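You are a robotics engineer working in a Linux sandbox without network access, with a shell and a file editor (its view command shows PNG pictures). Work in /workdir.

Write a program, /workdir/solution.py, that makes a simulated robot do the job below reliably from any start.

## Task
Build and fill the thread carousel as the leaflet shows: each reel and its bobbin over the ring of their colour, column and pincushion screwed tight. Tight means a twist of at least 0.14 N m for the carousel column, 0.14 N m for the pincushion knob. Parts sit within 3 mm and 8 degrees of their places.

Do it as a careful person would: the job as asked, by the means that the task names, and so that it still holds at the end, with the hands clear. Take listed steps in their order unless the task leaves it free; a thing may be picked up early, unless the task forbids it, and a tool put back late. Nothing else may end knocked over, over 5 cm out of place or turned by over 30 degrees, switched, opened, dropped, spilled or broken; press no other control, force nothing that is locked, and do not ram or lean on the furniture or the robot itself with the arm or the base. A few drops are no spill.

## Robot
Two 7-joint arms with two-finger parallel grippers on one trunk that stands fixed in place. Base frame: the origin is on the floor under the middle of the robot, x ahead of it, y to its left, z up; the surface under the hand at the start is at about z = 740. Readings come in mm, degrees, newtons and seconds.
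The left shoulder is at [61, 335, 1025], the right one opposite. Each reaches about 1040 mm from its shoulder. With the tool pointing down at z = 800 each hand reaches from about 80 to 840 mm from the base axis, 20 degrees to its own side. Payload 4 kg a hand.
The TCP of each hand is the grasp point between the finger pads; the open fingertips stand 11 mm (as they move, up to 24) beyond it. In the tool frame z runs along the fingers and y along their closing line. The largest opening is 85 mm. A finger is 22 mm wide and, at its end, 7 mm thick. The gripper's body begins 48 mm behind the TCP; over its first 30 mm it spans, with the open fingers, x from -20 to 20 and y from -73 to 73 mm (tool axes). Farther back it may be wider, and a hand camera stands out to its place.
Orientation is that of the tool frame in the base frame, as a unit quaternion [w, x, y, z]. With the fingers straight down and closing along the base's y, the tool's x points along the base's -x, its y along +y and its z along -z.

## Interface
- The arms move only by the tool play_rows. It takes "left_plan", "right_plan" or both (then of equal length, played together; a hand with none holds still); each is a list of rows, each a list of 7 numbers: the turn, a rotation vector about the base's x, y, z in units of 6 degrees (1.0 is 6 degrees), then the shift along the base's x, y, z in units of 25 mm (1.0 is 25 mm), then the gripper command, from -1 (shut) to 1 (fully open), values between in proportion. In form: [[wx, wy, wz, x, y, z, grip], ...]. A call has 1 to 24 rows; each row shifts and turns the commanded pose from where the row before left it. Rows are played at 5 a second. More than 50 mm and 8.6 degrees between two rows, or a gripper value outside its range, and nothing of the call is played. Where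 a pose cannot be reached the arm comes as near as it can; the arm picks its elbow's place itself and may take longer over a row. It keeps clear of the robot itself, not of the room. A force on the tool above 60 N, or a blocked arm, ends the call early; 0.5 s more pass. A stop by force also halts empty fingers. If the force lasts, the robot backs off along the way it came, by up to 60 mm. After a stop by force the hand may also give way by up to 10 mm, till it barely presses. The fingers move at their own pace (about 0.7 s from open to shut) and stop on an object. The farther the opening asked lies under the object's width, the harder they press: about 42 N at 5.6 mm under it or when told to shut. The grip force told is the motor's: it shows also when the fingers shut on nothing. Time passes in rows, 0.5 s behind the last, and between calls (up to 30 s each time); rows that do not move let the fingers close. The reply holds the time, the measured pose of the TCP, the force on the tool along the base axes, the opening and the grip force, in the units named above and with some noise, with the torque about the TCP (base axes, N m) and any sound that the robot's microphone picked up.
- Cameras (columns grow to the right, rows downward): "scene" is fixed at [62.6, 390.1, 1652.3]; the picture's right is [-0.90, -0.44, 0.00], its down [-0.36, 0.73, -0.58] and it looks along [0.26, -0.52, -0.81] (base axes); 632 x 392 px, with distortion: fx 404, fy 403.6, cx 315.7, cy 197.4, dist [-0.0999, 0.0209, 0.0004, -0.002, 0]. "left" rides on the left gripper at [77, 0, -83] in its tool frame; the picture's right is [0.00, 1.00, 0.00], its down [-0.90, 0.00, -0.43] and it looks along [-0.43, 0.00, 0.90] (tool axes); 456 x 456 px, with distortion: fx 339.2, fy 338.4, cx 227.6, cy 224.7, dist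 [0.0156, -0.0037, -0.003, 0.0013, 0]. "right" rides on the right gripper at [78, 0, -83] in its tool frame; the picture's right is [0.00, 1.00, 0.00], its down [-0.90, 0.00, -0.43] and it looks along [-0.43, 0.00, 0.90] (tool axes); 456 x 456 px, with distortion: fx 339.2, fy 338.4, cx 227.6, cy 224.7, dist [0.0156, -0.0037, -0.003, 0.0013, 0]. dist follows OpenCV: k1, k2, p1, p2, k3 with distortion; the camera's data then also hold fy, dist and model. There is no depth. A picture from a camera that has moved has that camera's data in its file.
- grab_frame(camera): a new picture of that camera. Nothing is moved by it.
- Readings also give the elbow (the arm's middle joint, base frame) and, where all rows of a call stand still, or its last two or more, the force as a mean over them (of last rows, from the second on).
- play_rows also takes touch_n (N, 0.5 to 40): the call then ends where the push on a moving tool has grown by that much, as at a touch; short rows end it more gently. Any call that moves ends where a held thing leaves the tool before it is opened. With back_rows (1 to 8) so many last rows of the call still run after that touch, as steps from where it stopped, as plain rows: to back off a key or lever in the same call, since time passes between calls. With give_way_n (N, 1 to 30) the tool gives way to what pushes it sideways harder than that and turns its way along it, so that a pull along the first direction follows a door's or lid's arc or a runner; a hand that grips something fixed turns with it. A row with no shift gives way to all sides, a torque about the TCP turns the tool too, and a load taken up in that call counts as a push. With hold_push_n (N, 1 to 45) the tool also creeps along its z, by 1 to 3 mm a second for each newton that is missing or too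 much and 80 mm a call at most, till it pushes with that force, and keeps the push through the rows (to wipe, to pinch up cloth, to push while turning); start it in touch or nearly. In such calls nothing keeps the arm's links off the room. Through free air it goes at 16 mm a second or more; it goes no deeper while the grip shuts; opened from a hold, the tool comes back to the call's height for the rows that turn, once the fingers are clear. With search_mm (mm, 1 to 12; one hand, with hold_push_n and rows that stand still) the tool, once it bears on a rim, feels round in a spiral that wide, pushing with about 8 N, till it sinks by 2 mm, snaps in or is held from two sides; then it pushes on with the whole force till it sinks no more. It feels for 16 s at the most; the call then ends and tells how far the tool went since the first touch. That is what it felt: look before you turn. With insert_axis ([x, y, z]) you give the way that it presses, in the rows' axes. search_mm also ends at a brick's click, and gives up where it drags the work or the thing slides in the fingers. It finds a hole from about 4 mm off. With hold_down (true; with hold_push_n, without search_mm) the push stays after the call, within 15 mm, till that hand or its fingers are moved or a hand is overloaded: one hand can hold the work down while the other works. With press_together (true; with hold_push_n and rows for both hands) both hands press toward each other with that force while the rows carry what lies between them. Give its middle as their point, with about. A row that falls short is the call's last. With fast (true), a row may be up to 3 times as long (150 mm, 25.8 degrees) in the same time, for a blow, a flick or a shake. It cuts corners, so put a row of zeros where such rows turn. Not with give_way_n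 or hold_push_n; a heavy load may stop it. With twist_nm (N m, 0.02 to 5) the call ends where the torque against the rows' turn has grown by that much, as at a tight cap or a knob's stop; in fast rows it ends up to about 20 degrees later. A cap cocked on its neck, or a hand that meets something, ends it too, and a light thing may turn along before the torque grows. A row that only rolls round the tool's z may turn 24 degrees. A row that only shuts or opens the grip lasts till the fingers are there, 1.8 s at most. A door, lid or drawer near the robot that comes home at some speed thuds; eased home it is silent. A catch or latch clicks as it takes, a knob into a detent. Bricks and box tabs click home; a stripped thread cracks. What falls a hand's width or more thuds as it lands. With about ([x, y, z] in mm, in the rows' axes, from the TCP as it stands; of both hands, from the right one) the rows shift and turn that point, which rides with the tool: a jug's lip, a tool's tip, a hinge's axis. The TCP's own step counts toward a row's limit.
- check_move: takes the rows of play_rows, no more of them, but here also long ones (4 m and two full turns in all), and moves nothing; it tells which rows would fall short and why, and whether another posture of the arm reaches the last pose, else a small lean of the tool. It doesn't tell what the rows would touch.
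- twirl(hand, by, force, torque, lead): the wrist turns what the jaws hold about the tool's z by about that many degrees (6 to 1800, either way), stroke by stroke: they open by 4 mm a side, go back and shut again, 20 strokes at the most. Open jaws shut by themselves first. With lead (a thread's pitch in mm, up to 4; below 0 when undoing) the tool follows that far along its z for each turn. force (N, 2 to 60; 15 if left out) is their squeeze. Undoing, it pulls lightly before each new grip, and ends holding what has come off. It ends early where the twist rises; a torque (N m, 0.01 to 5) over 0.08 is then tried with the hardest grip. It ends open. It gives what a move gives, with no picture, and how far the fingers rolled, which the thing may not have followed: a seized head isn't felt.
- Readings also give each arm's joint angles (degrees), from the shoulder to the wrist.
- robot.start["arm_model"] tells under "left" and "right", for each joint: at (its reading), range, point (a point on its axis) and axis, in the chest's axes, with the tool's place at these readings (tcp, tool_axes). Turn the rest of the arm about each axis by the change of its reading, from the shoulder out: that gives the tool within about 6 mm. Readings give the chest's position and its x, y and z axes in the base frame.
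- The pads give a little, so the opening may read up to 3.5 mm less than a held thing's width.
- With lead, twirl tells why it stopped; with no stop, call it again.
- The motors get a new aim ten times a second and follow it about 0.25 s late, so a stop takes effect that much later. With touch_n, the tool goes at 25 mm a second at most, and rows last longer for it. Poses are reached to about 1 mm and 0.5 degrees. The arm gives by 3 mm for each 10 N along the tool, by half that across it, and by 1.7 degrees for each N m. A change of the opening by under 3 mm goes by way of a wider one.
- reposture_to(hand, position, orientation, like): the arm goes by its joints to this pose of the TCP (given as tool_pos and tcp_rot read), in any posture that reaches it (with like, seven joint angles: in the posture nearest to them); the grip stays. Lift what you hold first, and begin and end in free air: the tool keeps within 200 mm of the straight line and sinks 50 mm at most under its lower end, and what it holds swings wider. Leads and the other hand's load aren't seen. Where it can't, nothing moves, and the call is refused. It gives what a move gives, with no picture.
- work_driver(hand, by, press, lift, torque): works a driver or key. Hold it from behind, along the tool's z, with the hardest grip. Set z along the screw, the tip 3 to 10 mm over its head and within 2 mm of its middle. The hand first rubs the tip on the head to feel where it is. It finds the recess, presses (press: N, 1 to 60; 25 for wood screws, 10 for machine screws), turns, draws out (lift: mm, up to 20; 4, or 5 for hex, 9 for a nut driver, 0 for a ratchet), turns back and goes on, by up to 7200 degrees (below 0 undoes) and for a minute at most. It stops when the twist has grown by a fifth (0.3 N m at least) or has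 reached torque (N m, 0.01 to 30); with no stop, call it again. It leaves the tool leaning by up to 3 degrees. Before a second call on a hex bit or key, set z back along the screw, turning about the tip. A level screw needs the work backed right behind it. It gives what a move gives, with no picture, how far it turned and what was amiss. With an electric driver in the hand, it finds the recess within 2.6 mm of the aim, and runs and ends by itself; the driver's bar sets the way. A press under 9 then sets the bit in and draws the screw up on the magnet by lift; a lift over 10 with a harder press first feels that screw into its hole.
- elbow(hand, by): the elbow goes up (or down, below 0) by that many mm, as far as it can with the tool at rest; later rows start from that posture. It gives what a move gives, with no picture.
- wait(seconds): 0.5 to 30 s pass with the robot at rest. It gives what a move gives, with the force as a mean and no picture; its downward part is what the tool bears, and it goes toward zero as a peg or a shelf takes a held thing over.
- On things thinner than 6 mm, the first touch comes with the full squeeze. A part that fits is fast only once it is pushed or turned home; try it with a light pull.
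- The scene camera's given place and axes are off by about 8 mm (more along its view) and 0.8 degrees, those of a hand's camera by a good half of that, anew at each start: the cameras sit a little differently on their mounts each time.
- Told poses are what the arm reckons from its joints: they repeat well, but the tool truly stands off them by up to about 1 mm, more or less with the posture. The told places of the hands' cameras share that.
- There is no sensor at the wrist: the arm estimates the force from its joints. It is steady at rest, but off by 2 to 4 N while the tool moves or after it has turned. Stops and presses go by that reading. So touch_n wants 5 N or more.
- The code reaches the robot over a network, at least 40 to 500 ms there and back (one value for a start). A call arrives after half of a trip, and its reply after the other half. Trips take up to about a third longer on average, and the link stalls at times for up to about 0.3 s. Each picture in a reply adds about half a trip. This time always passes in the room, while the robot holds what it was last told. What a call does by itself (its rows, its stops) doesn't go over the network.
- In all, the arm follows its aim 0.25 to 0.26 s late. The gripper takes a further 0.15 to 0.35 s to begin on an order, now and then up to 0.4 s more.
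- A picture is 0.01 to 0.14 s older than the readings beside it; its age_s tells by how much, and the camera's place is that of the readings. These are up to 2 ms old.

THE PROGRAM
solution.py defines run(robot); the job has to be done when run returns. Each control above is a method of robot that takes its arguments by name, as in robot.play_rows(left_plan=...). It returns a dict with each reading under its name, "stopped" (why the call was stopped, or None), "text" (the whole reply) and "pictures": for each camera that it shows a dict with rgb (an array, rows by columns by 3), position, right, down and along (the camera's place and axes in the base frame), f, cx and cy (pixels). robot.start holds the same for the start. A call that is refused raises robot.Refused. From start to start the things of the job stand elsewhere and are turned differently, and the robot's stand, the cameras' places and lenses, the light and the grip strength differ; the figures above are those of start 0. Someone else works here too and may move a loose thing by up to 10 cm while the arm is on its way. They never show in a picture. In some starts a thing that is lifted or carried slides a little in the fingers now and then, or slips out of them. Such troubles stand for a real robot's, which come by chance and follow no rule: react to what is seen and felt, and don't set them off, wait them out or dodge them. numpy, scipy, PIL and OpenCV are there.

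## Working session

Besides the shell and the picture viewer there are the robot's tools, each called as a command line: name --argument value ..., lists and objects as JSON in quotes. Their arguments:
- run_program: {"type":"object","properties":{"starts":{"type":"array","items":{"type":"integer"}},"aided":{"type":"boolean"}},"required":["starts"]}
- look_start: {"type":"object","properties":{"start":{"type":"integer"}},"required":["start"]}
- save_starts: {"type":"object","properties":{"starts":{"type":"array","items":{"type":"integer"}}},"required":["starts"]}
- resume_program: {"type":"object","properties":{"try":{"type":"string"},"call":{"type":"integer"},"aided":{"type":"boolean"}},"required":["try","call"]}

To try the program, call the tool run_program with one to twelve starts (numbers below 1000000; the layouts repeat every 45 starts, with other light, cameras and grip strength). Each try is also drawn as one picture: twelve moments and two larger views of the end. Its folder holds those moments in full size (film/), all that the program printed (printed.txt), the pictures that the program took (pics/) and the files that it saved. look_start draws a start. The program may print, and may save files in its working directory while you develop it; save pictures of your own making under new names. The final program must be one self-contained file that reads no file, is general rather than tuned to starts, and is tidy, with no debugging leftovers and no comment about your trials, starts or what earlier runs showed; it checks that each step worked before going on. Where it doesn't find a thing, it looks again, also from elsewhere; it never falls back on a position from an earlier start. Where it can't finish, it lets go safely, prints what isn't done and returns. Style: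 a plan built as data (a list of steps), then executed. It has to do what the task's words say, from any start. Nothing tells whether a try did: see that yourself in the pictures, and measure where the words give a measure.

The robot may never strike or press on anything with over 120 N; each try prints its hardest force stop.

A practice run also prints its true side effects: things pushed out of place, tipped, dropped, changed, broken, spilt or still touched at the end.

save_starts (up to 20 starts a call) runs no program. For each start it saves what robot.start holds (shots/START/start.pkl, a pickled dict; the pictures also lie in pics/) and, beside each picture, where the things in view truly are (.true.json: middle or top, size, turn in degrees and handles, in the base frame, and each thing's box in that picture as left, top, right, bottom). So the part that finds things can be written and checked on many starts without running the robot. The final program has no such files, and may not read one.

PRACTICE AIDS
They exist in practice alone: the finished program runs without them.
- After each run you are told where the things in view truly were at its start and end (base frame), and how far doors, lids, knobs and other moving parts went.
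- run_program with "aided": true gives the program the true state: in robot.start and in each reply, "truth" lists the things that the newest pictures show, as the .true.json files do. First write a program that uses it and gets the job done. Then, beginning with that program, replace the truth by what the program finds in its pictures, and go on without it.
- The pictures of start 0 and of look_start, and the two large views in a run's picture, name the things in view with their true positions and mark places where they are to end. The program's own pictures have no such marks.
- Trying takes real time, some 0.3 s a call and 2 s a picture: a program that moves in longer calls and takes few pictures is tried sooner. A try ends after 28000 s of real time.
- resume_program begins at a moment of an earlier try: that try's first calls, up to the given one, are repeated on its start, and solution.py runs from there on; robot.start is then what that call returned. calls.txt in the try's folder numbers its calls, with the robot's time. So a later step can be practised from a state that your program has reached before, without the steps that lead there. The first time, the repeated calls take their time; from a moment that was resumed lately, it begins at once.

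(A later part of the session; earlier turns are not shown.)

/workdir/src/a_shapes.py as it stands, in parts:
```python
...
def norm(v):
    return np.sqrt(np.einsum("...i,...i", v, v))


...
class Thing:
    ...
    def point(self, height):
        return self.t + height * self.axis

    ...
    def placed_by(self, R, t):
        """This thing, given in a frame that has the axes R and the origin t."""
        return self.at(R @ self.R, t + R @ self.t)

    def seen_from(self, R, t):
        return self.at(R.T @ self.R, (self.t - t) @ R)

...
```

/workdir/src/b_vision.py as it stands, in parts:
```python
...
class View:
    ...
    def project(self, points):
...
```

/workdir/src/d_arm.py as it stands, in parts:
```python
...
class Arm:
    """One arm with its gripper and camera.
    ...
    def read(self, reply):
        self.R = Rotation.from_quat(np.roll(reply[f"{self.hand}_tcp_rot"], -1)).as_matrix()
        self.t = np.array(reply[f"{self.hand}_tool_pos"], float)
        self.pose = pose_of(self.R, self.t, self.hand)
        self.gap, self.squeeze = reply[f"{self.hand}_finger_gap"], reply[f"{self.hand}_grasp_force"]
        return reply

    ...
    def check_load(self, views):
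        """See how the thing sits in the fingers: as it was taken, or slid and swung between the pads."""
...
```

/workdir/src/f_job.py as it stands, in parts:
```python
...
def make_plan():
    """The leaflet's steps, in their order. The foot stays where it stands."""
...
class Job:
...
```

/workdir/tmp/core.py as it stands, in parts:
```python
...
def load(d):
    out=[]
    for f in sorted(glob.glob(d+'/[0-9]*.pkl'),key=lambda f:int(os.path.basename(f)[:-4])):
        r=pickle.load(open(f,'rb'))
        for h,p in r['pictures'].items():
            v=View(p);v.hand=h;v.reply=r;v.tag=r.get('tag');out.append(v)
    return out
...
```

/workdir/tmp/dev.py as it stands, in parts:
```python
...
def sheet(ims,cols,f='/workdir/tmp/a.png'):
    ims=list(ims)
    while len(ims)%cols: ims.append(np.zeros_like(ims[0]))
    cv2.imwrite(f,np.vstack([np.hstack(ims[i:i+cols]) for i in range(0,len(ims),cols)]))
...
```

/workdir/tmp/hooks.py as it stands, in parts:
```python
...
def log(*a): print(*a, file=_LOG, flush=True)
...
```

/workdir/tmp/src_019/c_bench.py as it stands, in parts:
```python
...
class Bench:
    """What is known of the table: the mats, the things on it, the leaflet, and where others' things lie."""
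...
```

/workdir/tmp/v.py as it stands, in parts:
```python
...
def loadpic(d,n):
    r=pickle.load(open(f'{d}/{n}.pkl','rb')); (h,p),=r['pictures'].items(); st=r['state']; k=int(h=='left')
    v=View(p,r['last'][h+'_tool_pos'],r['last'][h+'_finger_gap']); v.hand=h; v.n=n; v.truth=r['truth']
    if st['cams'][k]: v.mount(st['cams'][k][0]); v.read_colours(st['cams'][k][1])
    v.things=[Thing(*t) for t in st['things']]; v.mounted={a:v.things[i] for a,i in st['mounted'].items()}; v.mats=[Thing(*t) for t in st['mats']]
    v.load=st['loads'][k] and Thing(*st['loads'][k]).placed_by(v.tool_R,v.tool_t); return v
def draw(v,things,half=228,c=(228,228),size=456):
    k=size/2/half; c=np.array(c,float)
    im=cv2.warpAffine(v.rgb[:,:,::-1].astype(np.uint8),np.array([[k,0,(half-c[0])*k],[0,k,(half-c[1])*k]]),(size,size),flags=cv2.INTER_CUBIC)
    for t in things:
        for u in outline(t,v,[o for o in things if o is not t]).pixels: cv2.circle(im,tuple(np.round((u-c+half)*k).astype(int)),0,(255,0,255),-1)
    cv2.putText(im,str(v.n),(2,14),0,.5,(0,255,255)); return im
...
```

```bash
cd /workdir/runs; awk '/^== red bobbin/,/^== small tier/' 021_start3/log.txt | grep -v choose | cut -c1-250
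```

```text
== red bobbin after call 352 at 738s
    #353 744s play_ r  n18 [329.8, -502.5, 1039.5] F [1.6, 0.3, -1.5] Tz -0.15 g 28.1 0.2  
    #354 746s repos r  n0 [329.9, -502.6, 1039.6] F [1.0, 0.0, -0.3] Tz -0.05 g 28.1 0.0  
    #356 751s play_ l  n16 [299.4, -108.3, 816.5] F [0.2, 0.9, -0.2] Tz -0.13 g 38.9 0.1  
    #357 754s play_ l  n1 [299.4, -108.3, 816.4] F [0.0, 0.9, 0.4] Tz -0.15 g 85.2 0.0  
  update (<red bobbin [ 301.7 -114.6  748.2] tilt 0.0 s 1.06>, red bobbin, (v358), 14) -> None  ERR [-0.3  0.4 -1.1] tilt 0/0 cpu 0.3
    #360 756s play_ l  n1 [301.8, -114.6, 805.6] F [0.1, 1.5, 0.3] Tz -0.08 g 85.2 0.1  
  update (<red bobbin [ 301.6 -114.5  748.2] tilt 0.0 s 1.12>, red bobbin, (v358, v361), 5) -> None  ERR [-0.4  0.5 -1.1] tilt 0/0 cpu 0.6
    #362 759s play_ l  n1 [302.2, -114.6, 805.7] F [-0.2, 1.7, 0.3] Tz -0.06 g 28.1 0.0  
    #363 760s play_ l  n2 [301.4, -114.8, 790.9] F [-0.7, 2.5, -0.8] Tz 0.02 g 28.1 0.0  
    #364 762s play_ l {'touch_n': 7} n4 [301.8, -114.7, 773.7] F [0.7, -0.5, -0.3] Tz 0.08 g 28.1 0.0  
    #365 764s play_ l  n1 [301.5, -114.6, 774.2] F [-0.4, -0.7, 0.3] Tz 0.0 g 19.9 23.2  
  grip (<red bobbin [ 301.6 -114.5  748.2] tilt 0.0 s 1.12>, [left cost 0.2 pick [ 301.6 -114.5  773.5   -0.     0.   -75. ] 0.0 place [446.8  79.8 857.4   0.   -0.  -75. ] 0.1]) -> None <red bobbin [-0. -0. 26.] tilt 180.0 s 1.12> cpu 0.0
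    #366 765s play_ l {'touch_n': 14} n5 [301.4, -114.8, 794.0] F [1.9, -0.7, -0.5] Tz -0.21 g 19.9 22.8  
    #368 769s play_ l  n13 [447.3, 79.5, 911.4] F [0.8, -1.5, 0.6] Tz -0.04 g 19.9 22.5  
    #371 772s play_ l  n8 [446.8, 79.8, 911.4] F [1.1, -0.2, -0.2] Tz 0.02 g 19.9 23.0  
  check_load ((v369, v372)) -> None <red bobbin [-2.1 -0.  26.2] tilt 178.1 s 1.00>[  1.9  -0.  -57.3] ERR [-0.6  1.7 -2.1] tilt 2/0 cpu 0.2
  follow_carousel ((v369, v372), red bobbin) -> True <peg [447.1  79.5 767.5] tilt 0.2 s 0.69>[0.2 0. ] spin -75.3 cpu 1.2
    #373 776s play_ l  n3 [447.2, 78.6, 883.6] F [0.1, -0.7, 0.3] Tz -0.05 g 19.9 22.7  
    #374 777s play_ l {'touch_n': 6} n6 [447.0, 77.6, 873.5] F [-0.8, -1.0, 0.7] Tz 0.1 g 19.9 23.1 stopped in row 4 (left hand): TOUCH 
    #375 780s play_ l {'hold_push_n': 8, 'insert_axis': [0, 0, -1]} n10 [448.2, 77.6, 872.9] F [-0.8, -1.3, 7.5] Tz 0.13 g 19.9 22.5  
    #376 797s play_ l {'hold_push_n': 8, 'insert_axis': [0, 0, -1], 'search_mm': 4} n10 [448.7, 78.1, 872.5] F [-0.8, -0.5, 7.0] Tz 0.0 g 19.9 22.5  ['the left tool went since the first touch: [0.4, 0.6, -0.2]']
  insert (left, red bobbin) -> False off [ 1.3 -0.3 14.1] cpu 0.1
    #378 800s play_ l  n10 [447.1, 80.1, 907.5] F [-1.1, 0.3, 0.4] Tz 0.06 g 19.9 22.9  
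    #381 804s play_ l  n8 [447.3, 80.7, 912.0] F [-1.0, -1.4, 0.0] Tz -0.01 g 19.9 22.9  
  check_load ((v379, v382)) -> None <red bobbin [-1.9 -0.  26. ] tilt 177.5 s 1.02>[  2.5  -0.  -57.2] ERR [-0.1  2.4 -2.2] tilt 3/2 cpu 0.2
  follow_carousel ((v379, v382), red bobbin) -> True <peg [448.8  79.8 767.5] tilt 2.0 s 0.73>[2.  0.2] spin -76.1 cpu 1.1
    #383 807s play_ l  n3 [451.8, 78.9, 882.8] F [-0.7, -1.9, -0.9] Tz 0.09 g 19.9 23.0  
    #384 809s play_ l {'touch_n': 6} n6 [451.3, 79.5, 856.6] F [0.5, 1.9, 2.0] Tz -0.02 g 19.9 22.7  
  insert (left, red bobbin) -> True off [ 0.   0.4 -1.5] cpu 0.0
    #385 810s play_ l  n1 [450.8, 79.0, 855.7] F [1.0, 1.4, -0.1] Tz -0.04 g 28.1 0.1  
    #386 812s play_ l  n4 [450.6, 79.2, 888.1] F [0.6, 0.0, -1.6] Tz -0.16 g 28.1 0.0  
  follow_carousel ((v387), red bobbin) -> True <peg [450.2  79.9 767.5] tilt 1.7 s 0.52>[ 0.6 -1.6] spin -77.7 cpu 0.6
  is_seated (left, <red bobbin [450.6  78.8 832. ] tilt 0.7 s 0.95>, red bobbin) -> True  ERR [-0.4  0.8 -1.3] tilt 1/0 cpu 0.8
== yellow bobbin after call 387 at 812s
    #388 816s play_ l  n12 [329.4, 503.0, 1040.7] F [0.6, -0.3, 0.2] Tz -0.04 g 28.1 0.0  
    #389 818s repos l  n0 [329.8, 502.5, 1040.6] F [0.5, 0.5, -0.1] Tz -0.01 g 28.1 0.1  
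    #391 822s play_ r  n10 [479.8, -392.8, 807.8] F [0.6, -1.0, -1.5] Tz 0.01 g 28.1 0.1  
    #392 824s play_ r  n1 [479.6, -392.8, 808.7] F [0.1, -0.9, -0.5] Tz 0.05 g 85.2 0.1  
  update (<yellow bobbin [ 482.4 -399.   740. ] tilt 0.0 s 1.02>, yellow bobbin, (v393), 14) -> None  ERR [ 0.4 -0.  -0.3] tilt 0/0 cpu 0.3
    #395 826s play_ r  n2 [482.9, -398.6, 797.7] F [1.9, 0.5, -1.1] Tz -0.04 g 85.2 0.0  
  update (<yellow bobbin [ 482.4 -399.   740. ] tilt 0.0 s 1.09>, yellow bobbin, (v393, v396), 5) -> None  ERR [ 0.4 -0.  -0.3] tilt 0/0 cpu 0.5
    #397 829s play_ r  n1 [482.8, -398.7, 797.7] F [1.8, 0.3, -1.6] Tz -0.03 g 27.6 0.0  
    #398 830s play_ r  n2 [482.0, -398.6, 782.5] F [1.0, 0.3, -1.0] Tz -0.1 g 27.6 0.0  
    #399 832s play_ r {'touch_n': 7} n4 [482.4, -399.3, 765.8] F [0.6, -0.1, 0.2] Tz 0.17 g 27.6 0.0  
    #400 833s play_ r  n1 [482.3, -399.3, 765.8] F [0.4, 0.3, 0.3] Tz 0.2 g 20.4 22.7  
  grip (<yellow bobbin [ 482.4 -399.   740. ] tilt 0.0 s 1.09>, [right cost 0.6 pick [ 482.4 -399.   765.3    0.    -0.   -60. ] 0.1 place [403.1   6.1 857.6   0.   -0.   45. ] 0.4]) -> None <yellow bobbin [-0.4 -0.  25.8] tilt 179.6 s 1.09> cpu 0.0
    #401 835s play_ r {'touch_n': 14} n5 [482.0, -400.0, 786.3] F [-0.6, 0.3, -0.6] Tz -0.3 g 20.4 23.1  
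    #403 839s play_ r  n15 [403.8, 6.7, 911.3] F [1.1, 0.3, 0.3] Tz -0.17 g 20.4 22.4  
    #406 842s play_ r  n8 [402.4, 6.7, 912.1] F [0.5, 0.3, -1.5] Tz -0.24 g 20.4 22.7  
  check_load ((v404, v407)) -> None <yellow bobbin [-0.4 -0.  26.1] tilt 179.8 s 1.03>[  0.2  -0.  -57.3] ERR [ 1.1  0.5 -0.3] tilt 0/0 cpu 0.2
  follow_carousel ((v404, v407), yellow bobbin) -> True <peg [403.7   6.1 767.7] tilt 1.2 s 0.56>[ 1.  -0.6] spin -77.5 cpu 1.1
    #408 845s play_ r  n3 [405.4, 4.5, 883.4] F [0.1, -1.3, 0.2] Tz -0.17 g 20.4 22.7  
    #409 847s play_ r {'touch_n': 6} n6 [405.6, 6.4, 875.7] F [-0.5, -0.3, 2.2] Tz -0.01 g 20.4 22.4 stopped in row 4 (right hand): TOUCH 
    #410 850s play_ r {'hold_push_n': 8, 'insert_axis': [0, 0, -1]} n10 [405.9, 6.6, 875.0] F [-0.9, 0.0, 6.2] Tz 0.05 g 20.4 22.3  
    #411 867s play_ r {'hold_push_n': 8, 'insert_axis': [0, 0, -1], 'search_mm': 4} n10 [406.2, 7.9, 874.8] F [-1.3, 0.5, 8.1] Tz -0.06 g 20.4 22.6  ['the right tool went since the first touch: [0.4, 1.3, 0.0]']
  insert (right, yellow bobbin) -> False off [ 1.3  2.3 16.4] cpu 0.1
    #413 870s play_ r  n10 [402.7, 5.6, 907.7] F [-1.0, 0.2, -0.1] Tz -0.12 g 20.4 22.7  
    #416 873s play_ r  n8 [403.5, 5.7, 911.6] F [-1.6, 0.3, -0.4] Tz -0.29 g 20.4 22.0  
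  check_load ((v414, v417)) -> None <yellow bobbin [-0.6 -0.  26.3] tilt 179.7 s 1.03>[  0.3  -0.  -57.3] ERR [0.1 0.2 0.1] tilt 1/1 cpu 0.2
  follow_carousel ((v414, v417), yellow bobbin) -> True <peg [403.1   7.3 767.7] tilt 0.6 s 0.61>[ 0.6 -0.2] spin -78.0 cpu 1.1
    #418 877s play_ r  n3 [404.0, 7.1, 883.2] F [-0.8, 0.6, -0.2] Tz 0.02 g 20.4 23.1  
    #419 879s play_ r {'touch_n': 6} n6 [403.3, 8.5, 857.5] F [-0.3, -0.2, 3.9] Tz 0.07 g 20.4 22.9  
  insert (right, yellow bobbin) -> True off [-0.8  1.1 -1.1] cpu 0.0
    #420 880s play_ r  n1 [404.3, 8.0, 856.1] F [-0.1, 1.2, 0.9] Tz 0.11 g 28.1 0.0  
    #421 882s play_ r  n4 [403.8, 8.3, 888.8] F [-0.3, 0.5, -0.1] Tz -0.09 g 28.1 0.1  
  follow_carousel ((v422), yellow bobbin) -> True <peg [402.8   7.2 767.7] tilt 0.7 s 0.54>[ 0.4 -0.6] spin -78.3 cpu 0.6
  is_seated (right, <yellow bobbin [403.3   8.5 832.3] tilt 0.2 s 0.91>, yellow bobbin) -> True  ERR [-0.7 -0.5 -1. ] tilt 0/0 cpu 0.8
== small tier after call 422 at 882s
```

```bash
cd /workdir; cat > tmp/t10.py <<'E'
import sys; args=sys.argv[1:]
exec(open('/workdir/tmp/v.py').read().split("if __name__")[0])
import re
plan={s.name:s for s in make_plan()}
def job_of(v):
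    j=Job.__new__(Job); j.bench=Bench(); j.bench.things=v.things; j.bench.mats=v.mats; j.mounted=v.mounted; return j
def cases(dirs):
  for d in dirs:
    L=open(d+'/log.txt').read().split('\n')
    for i,l in enumerate(L):
        m=re.match(r'  follow_carousel \(\((v\d+, v\d+)\), (\w+ (reel|bobbin))\)',l)
        if m: yield d,[loadpic(d,int(n)) for n in re.findall(r'\d+',m[1])],plan[m[2]]
if sys.argv[0].endswith('t10.py'):
  ims=[]
  for d,vs,st in cases(args):
    p=vs[-1].mounted[st.base]
    for v in vs: ims.append(draw(v,[],36,v.project(p.point(78)),170))
  sheet(ims[:64],8)
E
python3 tmp/t10.py runs/021_start2 runs/021_start3 runs/019_start7 runs/021_start9
```

```text
(no output)
```

View /workdir/tmp/a.png

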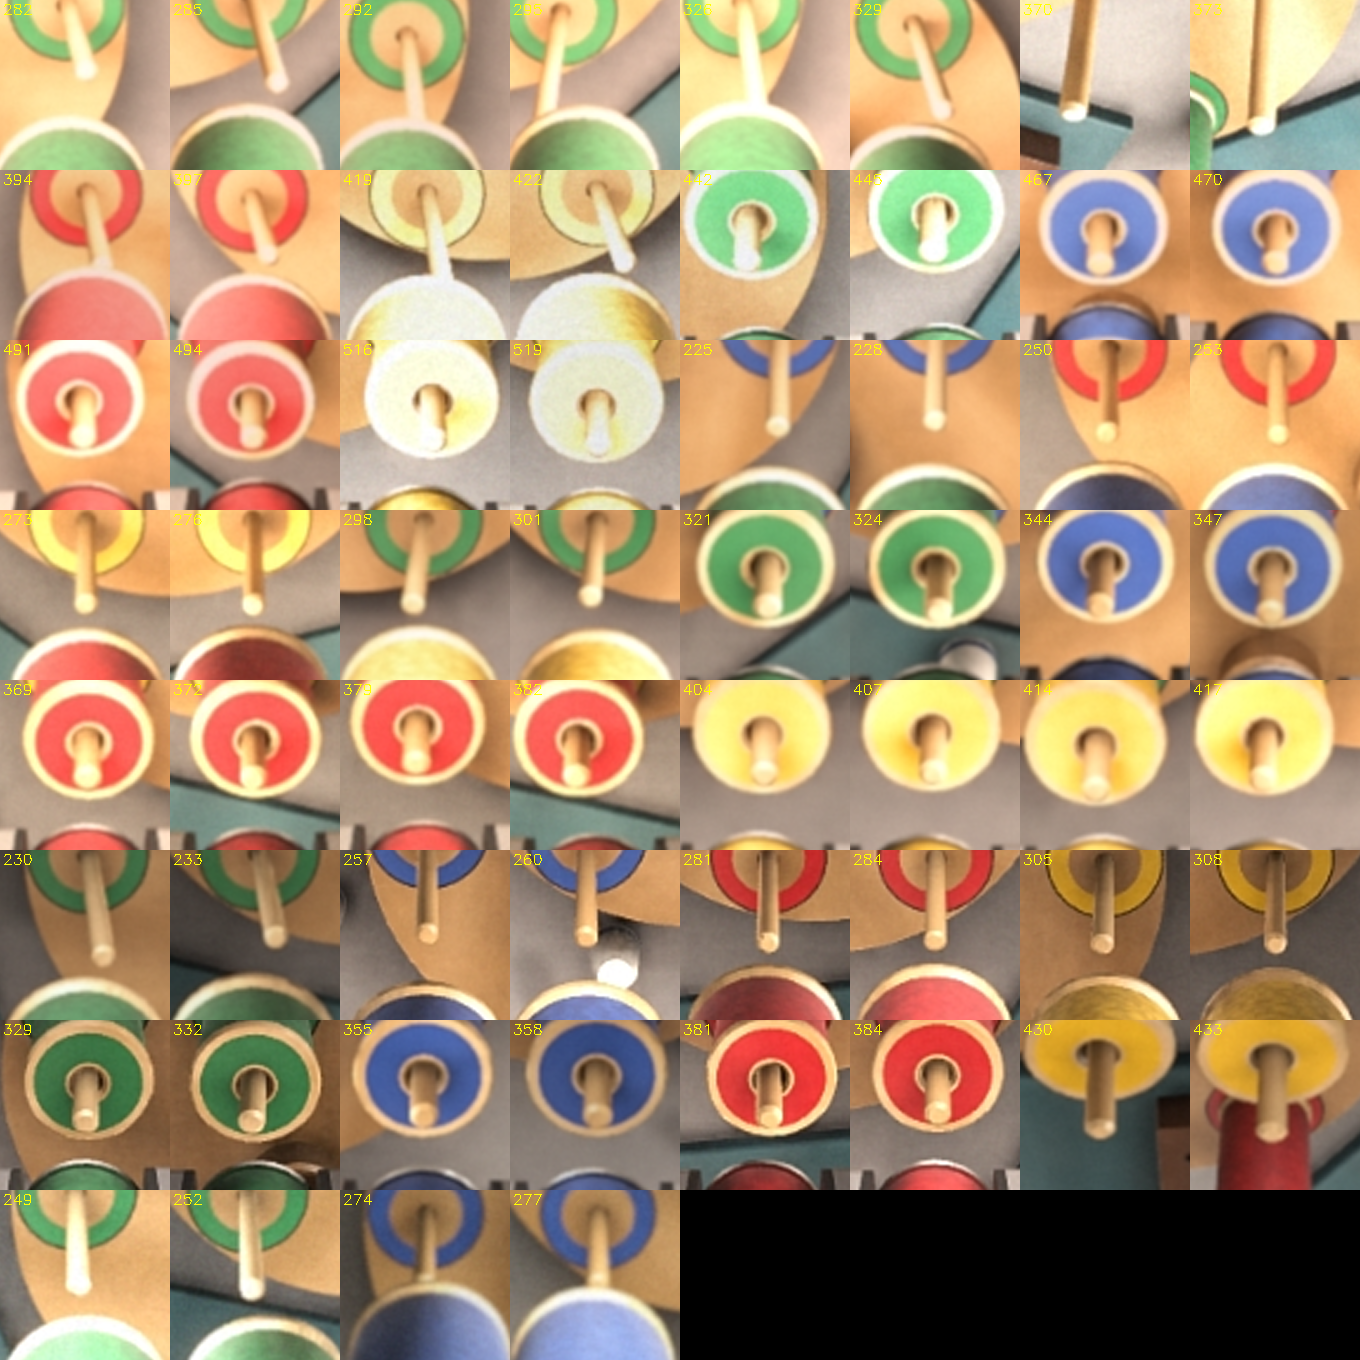

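```bash
cd /workdir/runs; grep -h -B1 ' check \[' 019_*/log.txt 021_*/log.txt | cut -c1-330 | tail -30; sed -n '661,860p' 021_start2/log.txt | grep -vE '^    #' | cut -c1-260
```

```text
  choose (<thimble [ 381.7 -341.2  748.9] tilt 94.0 s 0.87>, second thimble, left) -> ([left cost 17.2 pick [ 353.7 -338.4  764.3   -6.5  -63.7   -5.8] 3.8 place [ 576.6  -29.   904.5   29.    -7.8 -105. ] 6.9], True)  cpu 0.2
    #675 check ['left hand would fall short: row 10, 11, 12, 13, 14, 15, 16 (row 10: the arm would meet the other arm; short by 1.0 mm and 4.0 degrees; no clear posture reaches the last pose from here; it does with the tool turned by [-7.0, 1.0, -13.0] degrees about the base axes)']
--
  choose (<thimble [ 382.8 -340.8  748.7] tilt 93.6 s 0.89>, second thimble, left) -> ([left cost 14.0 pick [ 355.9 -338.2  766.5   -4.2  -43.4   -5.5] 2.0 place [449.9 272.4 774.7 -12.9  48.3  15. ] 2.0], False)  cpu 10.3
    #681 check ['left hand would fall short: row 13, 14, 15 (row 13: the arm would meet the other arm; short by 1.0 mm and 5.0 degrees; no clear posture reaches the last pose from here; it does with the tool turned by [-11.0, 1.0, -10.0] degrees about the base axes)']
--
  choose (<thimble [ 383.1 -341.8  748.7] tilt 93.8 s 0.91>, second thimble, left) -> ([left cost 14.4 pick [ 356.2 -338.9  766.4   -4.6  -43.5 -186.1] 2.0 place [ 460.8 -255.8  774.9  -43.3   25.  -120. ] 2.4], False)  cpu 11.0
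    #687 check ['left hand would fall short: row 14, 15 (row 14: the arm would meet the other arm; short by 2.0 mm and 6.0 degrees; no clear posture reaches the last pose from here; it does with the tool turned by [-11.0, 1.0, -10.0] degrees about the base axes)']
--
    #462 954s play_ l {'touch_n': 14} n5 [611.7, 245.0, 795.1] F [-0.8, 0.7, 0.4] Tz 0.01 g 40.0 22.9  
    #463 check ['left hand would fall short: row 7 (row 7: joint 6 at its end (1 is at the shoulder); short by 14.0 mm and 0.0 degrees; another posture of the arm reaches the last pose)']
--
    #486 992s play_ l {'touch_n': 14} n5 [613.8, 235.1, 801.0] F [-0.9, 0.8, 0.2] Tz -0.17 g 37.6 22.9  
    #487 check ['left hand would fall short: row 8 (row 8: joint 6 at its end (1 is at the shoulder); short by 18.0 mm and 1.0 degrees; another posture of the arm reaches the last pose)']
== first thimble after call 615 at 1360s
  choose (<thimble [ 362.6 -180.1  740. ] tilt 0.0 s 0.81>, first thimble) -> ([left cost 2.8 pick [ 357.5 -171.4  767.    -6.1   -3.5  -60. ] 0.4 place [528.6  24.6 904.7  -1.8  -6.8 -15. ] 0.5], True)  cpu 2.2
  update (<thimble [ 362.  -180.5  740. ] tilt 0.0 s 0.90>, first thimble, (v619), 14) -> None  ERR [ 0.  -0.5  0.3] tilt 0/0 cpu 0.1
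  choose (<thimble [ 362.  -180.5  740. ] tilt 0.0 s 0.90>, first thimble, left) -> ([left cost 2.4 pick [ 352.  -180.5  767.     0.    -7.    -0. ] 0.3 place [528.3  22.  904.7   0.   -7.    0. ] 0.2], True)  cpu 1.2
  update (<thimble [ 362.1 -180.3  740. ] tilt 0.0 s 0.95>, first thimble, (v619, v622), 5) -> None  ERR [ 0.1 -0.3  0.3] tilt 0/0 cpu 0.2
  choose (<thimble [ 362.1 -180.3  740. ] tilt 0.0 s 0.95>, first thimble, left) -> ([left cost 2.2 pick [ 352.  -180.3  767.     0.    -7.    -0. ] 0.2 place [528.3  22.  904.7   0.   -7.    0. ] 0.1], True)  cpu 1.0
  grip (<thimble [ 362.1 -180.3  740. ] tilt 0.0 s 0.95>, [left cost 2.2 pick [ 352.  -180.3  767.     0.    -7.    -0. ] 0.2 place [528.3  22.  904.7   0.   -7.    0. ] 0.1]) -> None <thimble [ 7.2  0.  27.5] tilt 172.8 s 0.95> cpu 0.0
  check_load ((v630, v633)) -> None <thimble [ 7.3 -0.  27.6] tilt 171.8 s 0.86>[  8.2   0.2 -56.7] cpu 0.1
  follow_carousel ((v630, v633), first thimble) -> False <small tier [570.   18.7 869.5] tilt 0.2 s 0.48>[ 0.2 -0.1] spin -97.8 cpu 0.2
  recover (<thimble [ 362.5 -181.2  739.7] tilt 1.0 s 0.86>) -> None  cpu 0.1
  find_carousel () -> None  cpu 1.9
  choose (<thimble [ 362.5 -181.2  739.7] tilt 1.0 s 0.86>, first thimble) -> ([left cost 2.4 pick [ 356.6 -183.   767.2    2.1   -5.8   15. ] 0.4 place [531.5  26.3 905.1  -1.8  -6.8 -15. ] 1.0], True)  cpu 1.4
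  update (<thimble [ 363.2 -180.4  740. ] tilt 0.0 s 0.78>, first thimble, (v651), 14) -> None  ERR [0.2 0.6 0.3] tilt 0/0 cpu 0.1
  choose (<thimble [ 363.2 -180.4  740. ] tilt 0.0 s 0.78>, first thimble, left) -> ([left cost 2.0 pick [ 359.9 -174.6  767.4   -6.1   -3.5  -60. ] 0.1 place [531.5  26.3 905.1  -1.8  -6.8 -15. ] 1.0], True)  cpu 0.8
  update (<thimble [ 363.  -180.5  740. ] tilt 0.0 s 0.82>, first thimble, (v651, v654), 5) -> None  ERR [-0.   0.5  0.2] tilt 0/0 cpu 0.3
  choose (<thimble [ 363.  -180.5  740. ] tilt 0.0 s 0.82>, first thimble, left) -> ([left cost 2.0 pick [ 359.7 -174.8  767.4   -6.1   -3.5  -60. ] 0.0 place [531.5  26.3 905.1  -1.8  -6.8 -15. ] 1.0], True)  cpu 0.8
  grip (<thimble [ 363.  -180.5  740. ] tilt 0.0 s 0.82>, [left cost 2.0 pick [ 359.7 -174.8  767.4   -6.1   -3.5  -60. ] 0.0 place [531.5  26.3 905.1  -1.8  -6.8 -15. ] 1.0]) -> None <thimble [ 3.2  0.  28.6] tilt 173.4 s 0.82> cpu 0.0
  check_load ((v662, v665)) -> None <thimble [ 3.4 -0.  28.8] tilt 172.2 s 0.83>[  7.7   0.  -56.8] cpu 0.1
  follow_carousel ((v662, v665), first thimble) -> True <small tier [569.9  19.  869.5] tilt 0.1 s 0.67>[-0.   0.1] spin -98.0 cpu 0.2
  insert (left, first thimble) -> True off [ 0.2 -1.   0.5] cpu 0.0
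  follow_carousel ((v670), first thimble) -> True <small tier [569.9  18.4 869.4] tilt 0.3 s 0.55>[-0.3  0.1] spin -98.0 cpu 0.1
  is_seated (left, <thimble [537.9  23.8 877.2] tilt 0.7 s 0.79>, first thimble) -> True  cpu 0.2
== second thimble after call 670 at 1455s
  choose (<thimble [ 381.7 -341.9  749.4] tilt 95.3 s 0.89>, second thimble) -> ([left cost 17.4 pick [ 353.5 -338.7  764.2   -7.2  -64.9   -6.4] 4.0 place [ 576.6  -29.   904.5   29.    -7.8 -105. ] 7.0], True)  cpu 0.2
  update (<thimble [ 381.7 -341.2  748.9] tilt 94.0 s 0.87>, second thimble, (v674), 14) -> None  cpu 0.2
  choose (<thimble [ 381.7 -341.2  748.9] tilt 94.0 s 0.87>, second thimble, left) -> ([left cost 17.2 pick [ 353.7 -338.4  764.3   -6.5  -63.7   -5.8] 3.8 place [ 576.6  -29.   904.5   29.    -7.8 -105. ] 6.9], True)  cpu 0.2
  recover (<thimble [ 381.7 -341.2  748.9] tilt 94.0 s 0.87>) -> None  cpu 0.0
  choose (<thimble [ 381.7 -341.2  748.9] tilt 94.0 s 0.87>, second thimble) -> ([left cost 13.9 pick [ 354.6 -338.5  766.5   -4.5  -43.8   -5.8] 2.0 place [449.9 272.4 774.7 -12.9  48.3  15. ] 1.9], False)  cpu 11.0
  update (<thimble [ 382.8 -340.8  748.7] tilt 93.6 s 0.89>, second thimble, (v680), 14) -> None  cpu 0.1
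  choose (<thimble [ 382.8 -340.8  748.7] tilt 93.6 s 0.89>, second thimble, left) -> ([left cost 14.0 pick [ 355.9 -338.2  766.5   -4.2  -43.4   -5.5] 2.0 place [449.9 272.4 774.7 -12.9  48.3  15. ] 2.0], False)  cpu 10.3
  recover (<thimble [ 382.8 -340.8  748.7] tilt 93.6 s 0.89>) -> None  cpu 0.0
  choose (<thimble [ 382.8 -340.8  748.7] tilt 93.6 s 0.89>, second thimble) -> ([left cost 14.5 pick [ 355.9 -338.2  766.5   -4.2  -43.4 -185.5] 2.0 place [ 432.4 -277.7  774.9   12.9  -48.3   15. ] 2.5], False)  cpu 11.0
  update (<thimble [ 383.1 -341.8  748.7] tilt 93.8 s 0.91>, second thimble, (v686), 14) -> None  cpu 0.1
  choose (<thimble [ 383.1 -341.8  748.7] tilt 93.8 s 0.91>, second thimble, left) -> ([left cost 14.4 pick [ 356.2 -338.9  766.4   -4.6  -43.5 -186.1] 2.0 place [ 460.8 -255.8  774.9  -43.3   25.  -120. ] 2.4], False)  cpu 11.0
  recover (<thimble [ 383.1 -341.8  748.7] tilt 93.8 s 0.91>) -> None  cpu 0.0
  choose (<thimble [ 383.1 -341.8  748.7] tilt 93.8 s 0.91>, second thimble) -> ([left cost 16.7 pick [ 358.3 -339.1  768.2   -2.1  -19.7 -186.1] 1.4 place [ 432.8 -163.2  772.6   37.   -64.1   30. ] 5.1], False)  cpu 10.8
  update (<thimble [ 381.9 -341.5  748.5] tilt 94.0 s 0.91>, second thimble, (v692), 14) -> None  cpu 0.2
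  choose (<thimble [ 381.9 -341.5  748.5] tilt 94.0 s 0.91>, second thimble, left) -> ([left cost 16.7 pick [ 357.  -338.8  768.    -2.2  -19.9 -186.3] 1.3 place [ 432.8 -163.2  772.6   37.   -64.1   30. ] 5.1], False)  cpu 11.0
  update (<thimble [ 382.  -341.5  747.9] tilt 93.9 s 0.73>, second thimble, (v692, v695), 5) -> None  cpu 0.3
  choose (<thimble [ 382.  -341.5  747.9] tilt 93.9 s 0.73>, second thimble, left) -> ([left cost 16.3 pick [ 357.2 -338.7  767.5   -2.2  -19.7 -186.5] 0.9 place [ 432.8 -163.2  772.6   37.   -64.1   30. ] 5.1], False)  cpu 10.6
  grip (<thimble [ 382.  -341.5  747.9] tilt 93.9 s 0.73>, [left cost 16.3 pick [ 357.2 -338.7  767.5   -2.2  -19.7 -186.5] 0.9 place [ 432.8 -163.2  772.6   37.   -64.1   30. ] 5.1]) -> None <thimble [-16.6  -0.   27.5] tilt 106.1 s 0.73> cpu 0.0
  check_load ((v704)) -> None <thimble [-17.7   0.1  25.5] tilt 105.5 s 0.65>[ 55.2  -1.  -15.3] cpu 0.1
  choose (<thimble [ 451.2 -152.9  748.2] tilt 0.2 s 0.65>, second thimble) -> ([right cost 2.4 pick [ 457.7 -152.9  775.7    0.1    6.8    0. ] 0.1 place [582.8 -18.7 904.9   6.8   1.8 -75. ] 1.3], True)  cpu 1.5
  update (<thimble [ 451.5 -152.5  749. ] tilt 0.0 s 1.02>, second thimble, (v714), 14) -> None  cpu 0.2
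  choose (<thimble [ 451.5 -152.5  749. ] tilt 0.0 s 1.02>, second thimble, right) -> ([right cost 2.2 pick [ 448.2 -158.2  776.4    6.1   -3.5   60. ] 0.3 place [582.8 -18.7 904.9   6.8   1.8 105. ] 1.0], True)  cpu 0.9
  update (<thimble [ 451.6 -152.7  749. ] tilt 0.0 s 1.09>, second thimble, (v714, v717), 5) -> None  cpu 0.2
  choose (<thimble [ 451.6 -152.7  749. ] tilt 0.0 s 1.09>, second thimble, right) -> ([right cost 2.2 pick [ 448.3 -158.4  776.4    6.1   -3.5   60. ] 0.2 place [582.8 -18.7 904.9   6.8   1.8 105. ] 1.1], True)  cpu 0.9
  grip (<thimble [ 451.6 -152.7  749. ] tilt 0.0 s 1.09>, [right cost 2.2 pick [ 448.3 -158.4  776.4    6.1   -3.5   60. ] 0.2 place [582.8 -18.7 904.9   6.8   1.8 105. ] 1.1]) -> None <thimble [ 3.5 -0.  28.4] tilt 173.0 s 1.09> cpu 0.0
  check_load ((v725, v728)) -> None <thimble [ 3.2  0.1 28.5] tilt 172.8 s 0.79>[  7.1   0.7 -56.9] cpu 0.1
  follow_carousel ((v725, v728), second thimble) -> True <small tier [570.8  18.3 869.4] tilt 0.3 s 0.58>[-0.3  0.2] spin -97.7 cpu 0.2
  insert (right, second thimble) -> True off [0.3 0.2 0.4] cpu 0.0
  follow_carousel ((v733), second thimble) -> False <small tier [571.2  18.3 869.4] tilt 0.2 s 0.48>[-0.2  0.2] spin -97.5 cpu 0.1
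  is_seated (right, <thimble [582.  -12.2 877.6] tilt 0.5 s 0.78>, second thimble) -> True  cpu 0.2
== third thimble after call 733 at 1646s
  choose (<thimble [ 711.8 -295.8  750. ] tilt 92.7 s 0.88>, third thimble) -> ([right cost 9.8 pick [ 722.6 -289.7  770.8  -15.1    2.1    2.7] 0.6 place [432.7 185.4 780.6  -0.6   2.9 102. ] 0.2], False)  cpu 9.5
  update (<thimble [ 711.8 -297.5  748.2] tilt 93.6 s 1.00>, third thimble, (v737), 14) -> None  cpu 0.2
  choose (<thimble [ 711.8 -297.5  748.2] tilt 93.6 s 1.00>, third thimble, right) -> ([right cost 10.4 pick [ 718.4 -297.2  769.8   -0.2    3.6    2.7] 0.6 place [427.6 180.8 780.5  -1.   -6.6  81.6] 0.1], False)  cpu 9.7
  update (<thimble [ 712.  -296.5  750.4] tilt 94.4 s 1.05>, third thimble, (v737, v740), 5) -> None  cpu 0.4
  choose (<thimble [ 712.  -296.5  750.4] tilt 94.4 s 1.05>, third thimble, right) -> ([right cost 10.4 pick [ 720.6 -290.5  771.1  -15.2    3.6    3.1] 0.6 place [427.9 182.8 780.5  -1.   -6.6  81.6] 0.5], False)  cpu 9.2
  grip (<thimble [ 712.  -296.5  750.4] tilt 94.4 s 1.05>, [right cost 10.4 pick [ 720.6 -290.5  771.1  -15.2    3.6    3.1] 0.6 place [427.9 182.8 780.5  -1.   -6.6  81.6] 0.5]) -> None <thimble [-7.  -0.  21.6] tilt 89.9 s 1.05> cpu 0.0
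  check_load ((v749)) -> None <thimble [-7.1  0.3 21.6] tilt 89.5 s 0.61>[57.3  0.9  0.5] cpu 0.1
  choose (<thimble [429.3 174.9 759.2] tilt 90.0 s 0.61>, third thimble) -> ([left cost 12.6 pick [438.1 203.6 775.9 -58.4  17.8 -89.8] 5.0 place [600.4  58.6 907.1 -26.   15.   60. ] 1.2], True)  cpu 0.2
  update (<thimble [425.7 175.8 757.2] tilt 93.9 s 0.98>, third thimble, (v759), 14) -> None  cpu 0.1
  choose (<thimble [425.7 175.8 757.2] tilt 93.9 s 0.98>, third thimble, left) -> ([left cost 14.3 pick [430.7 202.4 774.9 -43.1   8.1  79.3] 1.8 place [ 460.8 -255.8  774.9  -43.3   25.  -120. ] 2.5], False)  cpu 10.8
  update (<thimble [426.8 175.5 759. ] tilt 93.7 s 0.89>, third thimble, (v759, v762), 5) -> None  cpu 0.3
  choose (<thimble [426.8 175.5 759. ] tilt 93.7 s 0.89>, third thimble, left) -> ([left cost 13.1 pick [431.8 201.8 775.4 -43.    8.2  79.2] 1.4 place [ 460.2 -257.   774.7  -43.3   25.  -120. ] 2.5], False)  cpu 10.6
  grip (<thimble [426.8 175.5 759. ] tilt 93.7 s 0.89>, [left cost 13.1 pick [431.8 201.8 775.4 -43.    8.2  79.2] 1.4 place [ 460.2 -257.   774.7  -43.3   25.  -120. ] 2.5]) -> None <thimble [-8.4  0.  30.5] tilt 129.7 s 0.89> cpu 0.0
  check_load ((v771)) -> None <thimble [-9.1 -0.2 30.7] tilt 129.5 s 0.78>[ 44.2   0.2 -36.4] cpu 0.1
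  choose (<thimble [ 451.7 -273.5  748.5] tilt 0.2 s 0.78>, third thimble) -> ([left cost 2.5 pick [ 448.4 -267.7  775.9   -6.3   -3.4  -60. ] 0.4 place [ 596.5   48.3  904.8   -4.9    4.9 -135. ] 1.1], True)  cpu 1.1
  update (<thimble [ 449.9 -272.7  749. ] tilt 0.0 s 1.05>, third thimble, (v780), 14) -> None  cpu 0.2
  choose (<thimble [ 449.9 -272.7  749. ] tilt 0.0 s 1.05>, third thimble, left) -> ([left cost 2.6 pick [ 444.2 -269.4  776.4   -3.5   -6.1  -30. ] 0.4 place [ 596.5   48.3  904.8   -4.9    4.9 -135. ] 1.2], True)  cpu 0.6
  update (<thimble [ 450.4 -272.4  749. ] tilt 0.0 s 1.05>, third thimble, (v780, v783), 5) -> None  cpu 0.3
  choose (<thimble [ 450.4 -272.4  749. ] tilt 0.0 s 1.05>, third thimble, left) -> ([left cost 2.3 pick [ 444.7 -269.1  776.4   -3.5   -6.1  -30. ] 0.1 place [ 596.5   48.3  904.8   -4.9    4.9 -135. ] 1.2], True)  cpu 0.5
  grip (<thimble [ 450.4 -272.4  749. ] tilt 0.0 s 1.05>, [left cost 2.3 pick [ 444.7 -269.1  776.4   -3.5   -6.1  -30. ] 0.1 place [ 596.5   48.3  904.8   -4.9    4.9 -135. ] 1.2]) -> None <thimble [ 2.8 -0.  28.1] tilt 172.8 s 1.05> cpu 0.0
  check_load ((v791, v794)) -> None <thimble [ 2.3  0.1 28.2] tilt 172.8 s 0.69>[  7.1   0.8 -56.9] cpu 0.1
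  follow_carousel ((v791, v794), third thimble) -> True <small tier [570.8  18.9 869.3] tilt 0.3 s 0.66>[-0.1  0.2] spin -98.1 cpu 0.2
  insert (left, third thimble) -> True off [-0.6 -0.5  0.4] cpu 0.0
  follow_carousel ((v799), third thimble) -> True <small tier [570.3  18.6 869.3] tilt 0.2 s 0.64>[-0.2  0.2] spin -98.4 cpu 0.1
  is_seated (left, <thimble [590.8  44.3 877.3] tilt 0.2 s 0.51>, third thimble) -> True  cpu 0.2
```

```bash
cd /workdir; python3 tmp/v.py runs/021_start2 630:130:228:130 633:130:228:130 725:130:228:130 728:130:228:130 799:130:228:200 550:170:228:200
```

```text
(no output)
```

View /workdir/tmp/a.png

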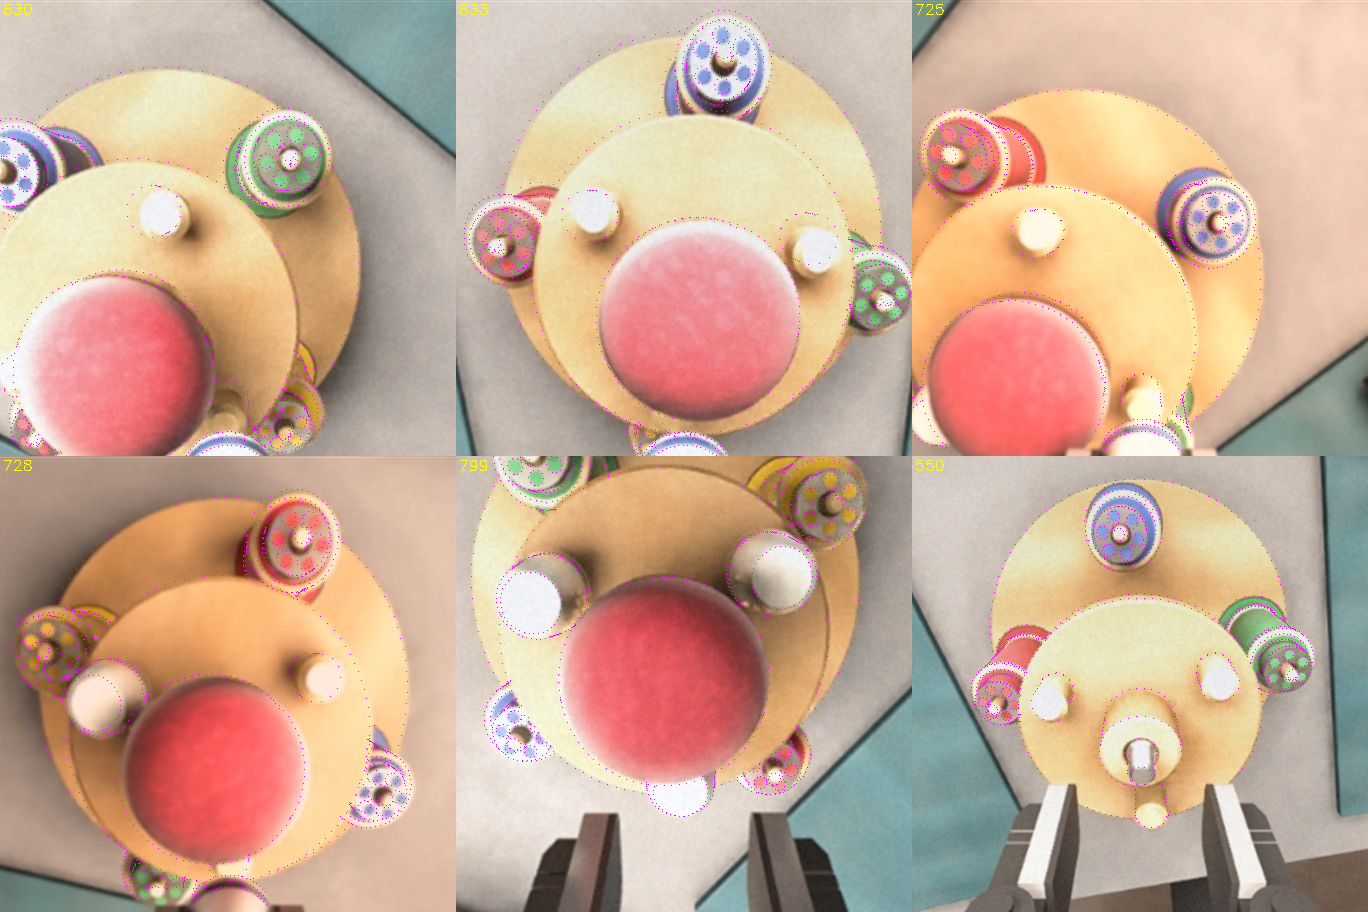

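```bash
cd /workdir; cp -r src tmp/src_021; cat > tmp/t9.py <<'E'
"""true in-hand pose against the nominal one at the grip and against the refined one"""
import sys; args=sys.argv[1:]
exec(open('/workdir/tmp/v.py').read().split("if __name__")[0])
import re
KEY={'large tier': 'large', 'small tier': 'small', 'reel': 'cotton reel', 'bobbin': 'steel bobbin'}
res={}
for d in args:
    L=open(d+'/log.txt').read().split('\n'); first=False
    for l in L:
        if l.startswith('  grip'): first=True
        m=re.match(r'  check_load \(\(([v\d, ]+)\)',l)
        if not m or not first: continue
        first=False
        vs=[loadpic(d,int(n)) for n in re.findall(r'\d+',m[1])]; v=vs[-1]; t=v.load
        c=[x for x in v.truth if KEY.get(t.kind,t.kind) in x['name'] and 'centre' in x and norm(np.array(x['centre'])-t.middle)<25]
        if not c: continue
        a=Arm.__new__(Arm); a.load=t.seen_from(v.tool_R,v.tool_t); n=a.load; true=(c[0]['centre']-v.tool_t)@v.tool_R
        a.check_load(vs)
        res.setdefault(t.kind,[]).append(np.r_[n.middle-true,a.load.middle-true,t.tilt,a.load.placed_by(v.tool_R,v.tool_t).tilt,min(c[0]['tilt'],180-c[0]['tilt'])])
for k,r in res.items(): print(k); print(np.array(r))
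r=np.vstack([np.array(r) for r in res.values()]); np.set_printoptions(precision=2); print(r.mean(0),r.std(0))
E
python3 tmp/t9.py runs/021_*
```

```text
washer
[[-0.1  1.1 -0.2 -0.4  1.1  0.4  0.1  0.3  0. ]
 [ 0.3 -0.4  0.9 -0.1 -0.5  1.4  0.2  0.5  2. ]
 [-0.9 -0.9  0.5 -1.2 -0.9  0.5  0.4  0.7  1. ]]
large tier
[[ 0.2 -0.4  0.   0.2 -0.5  0.6  0.5  0.5  0. ]
 [ 0.   0.1 -0.4 -0.2  0.2  0.1  0.7  0.7  1. ]
 [ 0.3  0.2  1.4  0.6  0.2  0.6  0.6  0.7  1. ]]
peg
[[-0.   0.2  0.7 -0.5  0.1  0.8  0.3  0.2  0. ]
 [ 0.  -0.5  0.2 -0.  -0.3  0.3  0.3  0.4  0. ]
 [ 0.6 -0.  -0.3  0.4  0.1 -0.2  0.3  0.3  0. ]
 [-0.1 -0.5 -0.1 -0.5 -0.5 -0.1  0.4  0.4  0. ]
 [ 1.4  0.1 -2.9  1.2  0.1 -2.7  0.3  0.5  0. ]
 [-0.4  0.3  0.1 -0.5  0.2  0.2  0.1  0.3  0. ]
 [-0.2 -0.2  1.  -1.5 -0.1  1.   0.4  1.   1. ]
 [-1.4 -0.6 -0.  -1.8 -0.7 -0.   0.   0.6  0. ]
 [-0.5  0.1  1.1 -1.   0.   1.2  0.2  0.6  0. ]
 [-1.1 -0.7  0.8 -1.3 -1.   0.8  0.3  0.5  0. ]
 [-1.  -0.2 -0.2 -0.9 -0.3 -0.1  0.2  0.2  0. ]
 [-0.9 -0.2  0.2 -1.2 -0.2  0.3  0.2  0.2  0. ]
 [-0.6 -0.2 -0.7 -0.4 -0.1 -0.6  0.4  0.5  0. ]]
reel
[[ 0.1 -0.2  0.  -0.2 -0.1  0.2  0.6  0.9  1. ]
 [-0.9 -0.9  0.4 -1.1 -1.   0.5  0.1  0.4  2. ]
 [-1.3  0.1  0.2 -1.4  0.2  0.1  0.4  0.4  1. ]
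 [-0.1 -1.   0.1 -0.5 -1.1  0.1  0.2  0.1  0. ]
 [-0.1  0.2 -0.5 -0.3  0.2 -0.4  0.4  0.5  1. ]
 [-0.4 -0.1 -1.8  0.1 -0.1  0.   0.1  0.8  0. ]
 [-0.9  0.3  1.  -1.   0.3  0.8  0.3  0.5  0. ]
 [-0.3  0.2  0.8 -0.5  0.1  0.4  0.4  0.5  0. ]
 [-0.1  0.2  0.6 -0.4  0.1  0.3  0.2  0.3  0. ]
 [-1.  -0.1 -0.5 -0.9 -0.2 -0.5  0.4  0.1  0. ]
 [-1.1 -0.7  0.1 -1.1 -0.6 -0.   0.1  0.2  0. ]]
bobbin
[[-0.8  0.4 -0.  -1.   0.4  0.2  0.3  0.3  0. ]
 [-0.2  0.3  0.2 -0.3  0.3  0.5  0.3  0.4  0. ]
 [ 0.3 -0.1  0.1 -0.  -0.1  0.4  0.2  0.4  0. ]
 [-0.2  0.6  0.5 -0.4  0.6  0.8  0.2  0.4  0. ]
 [-0.4 -0.2  0.2 -0.8 -0.2  0.4  0.2  0.2  0. ]
 [-0.2 -0.4  0.5 -0.6 -0.5  0.5  0.1  0.4  0. ]
 [ 0.   0.2  1.8 -1.8  0.2  2.1  0.3  2.3  0. ]
 [ 1.2  0.4 -0.   1.1  0.4  0.3  0.3  0.2  0. ]]
small tier
[[-0.  -0.3 -0.  -0.1 -0.3 -0.2  0.1  0.6  0. ]
 [-0.8 -0.1  1.7 -0.4 -0.3  1.2  0.3  0.4  1. ]]
[-0.29 -0.1   0.19 -0.52 -0.12  0.3   0.28  0.48  0.3 ] [0.6  0.43 0.82 0.67 0.45 0.71 0.14 0.36 0.56]
```

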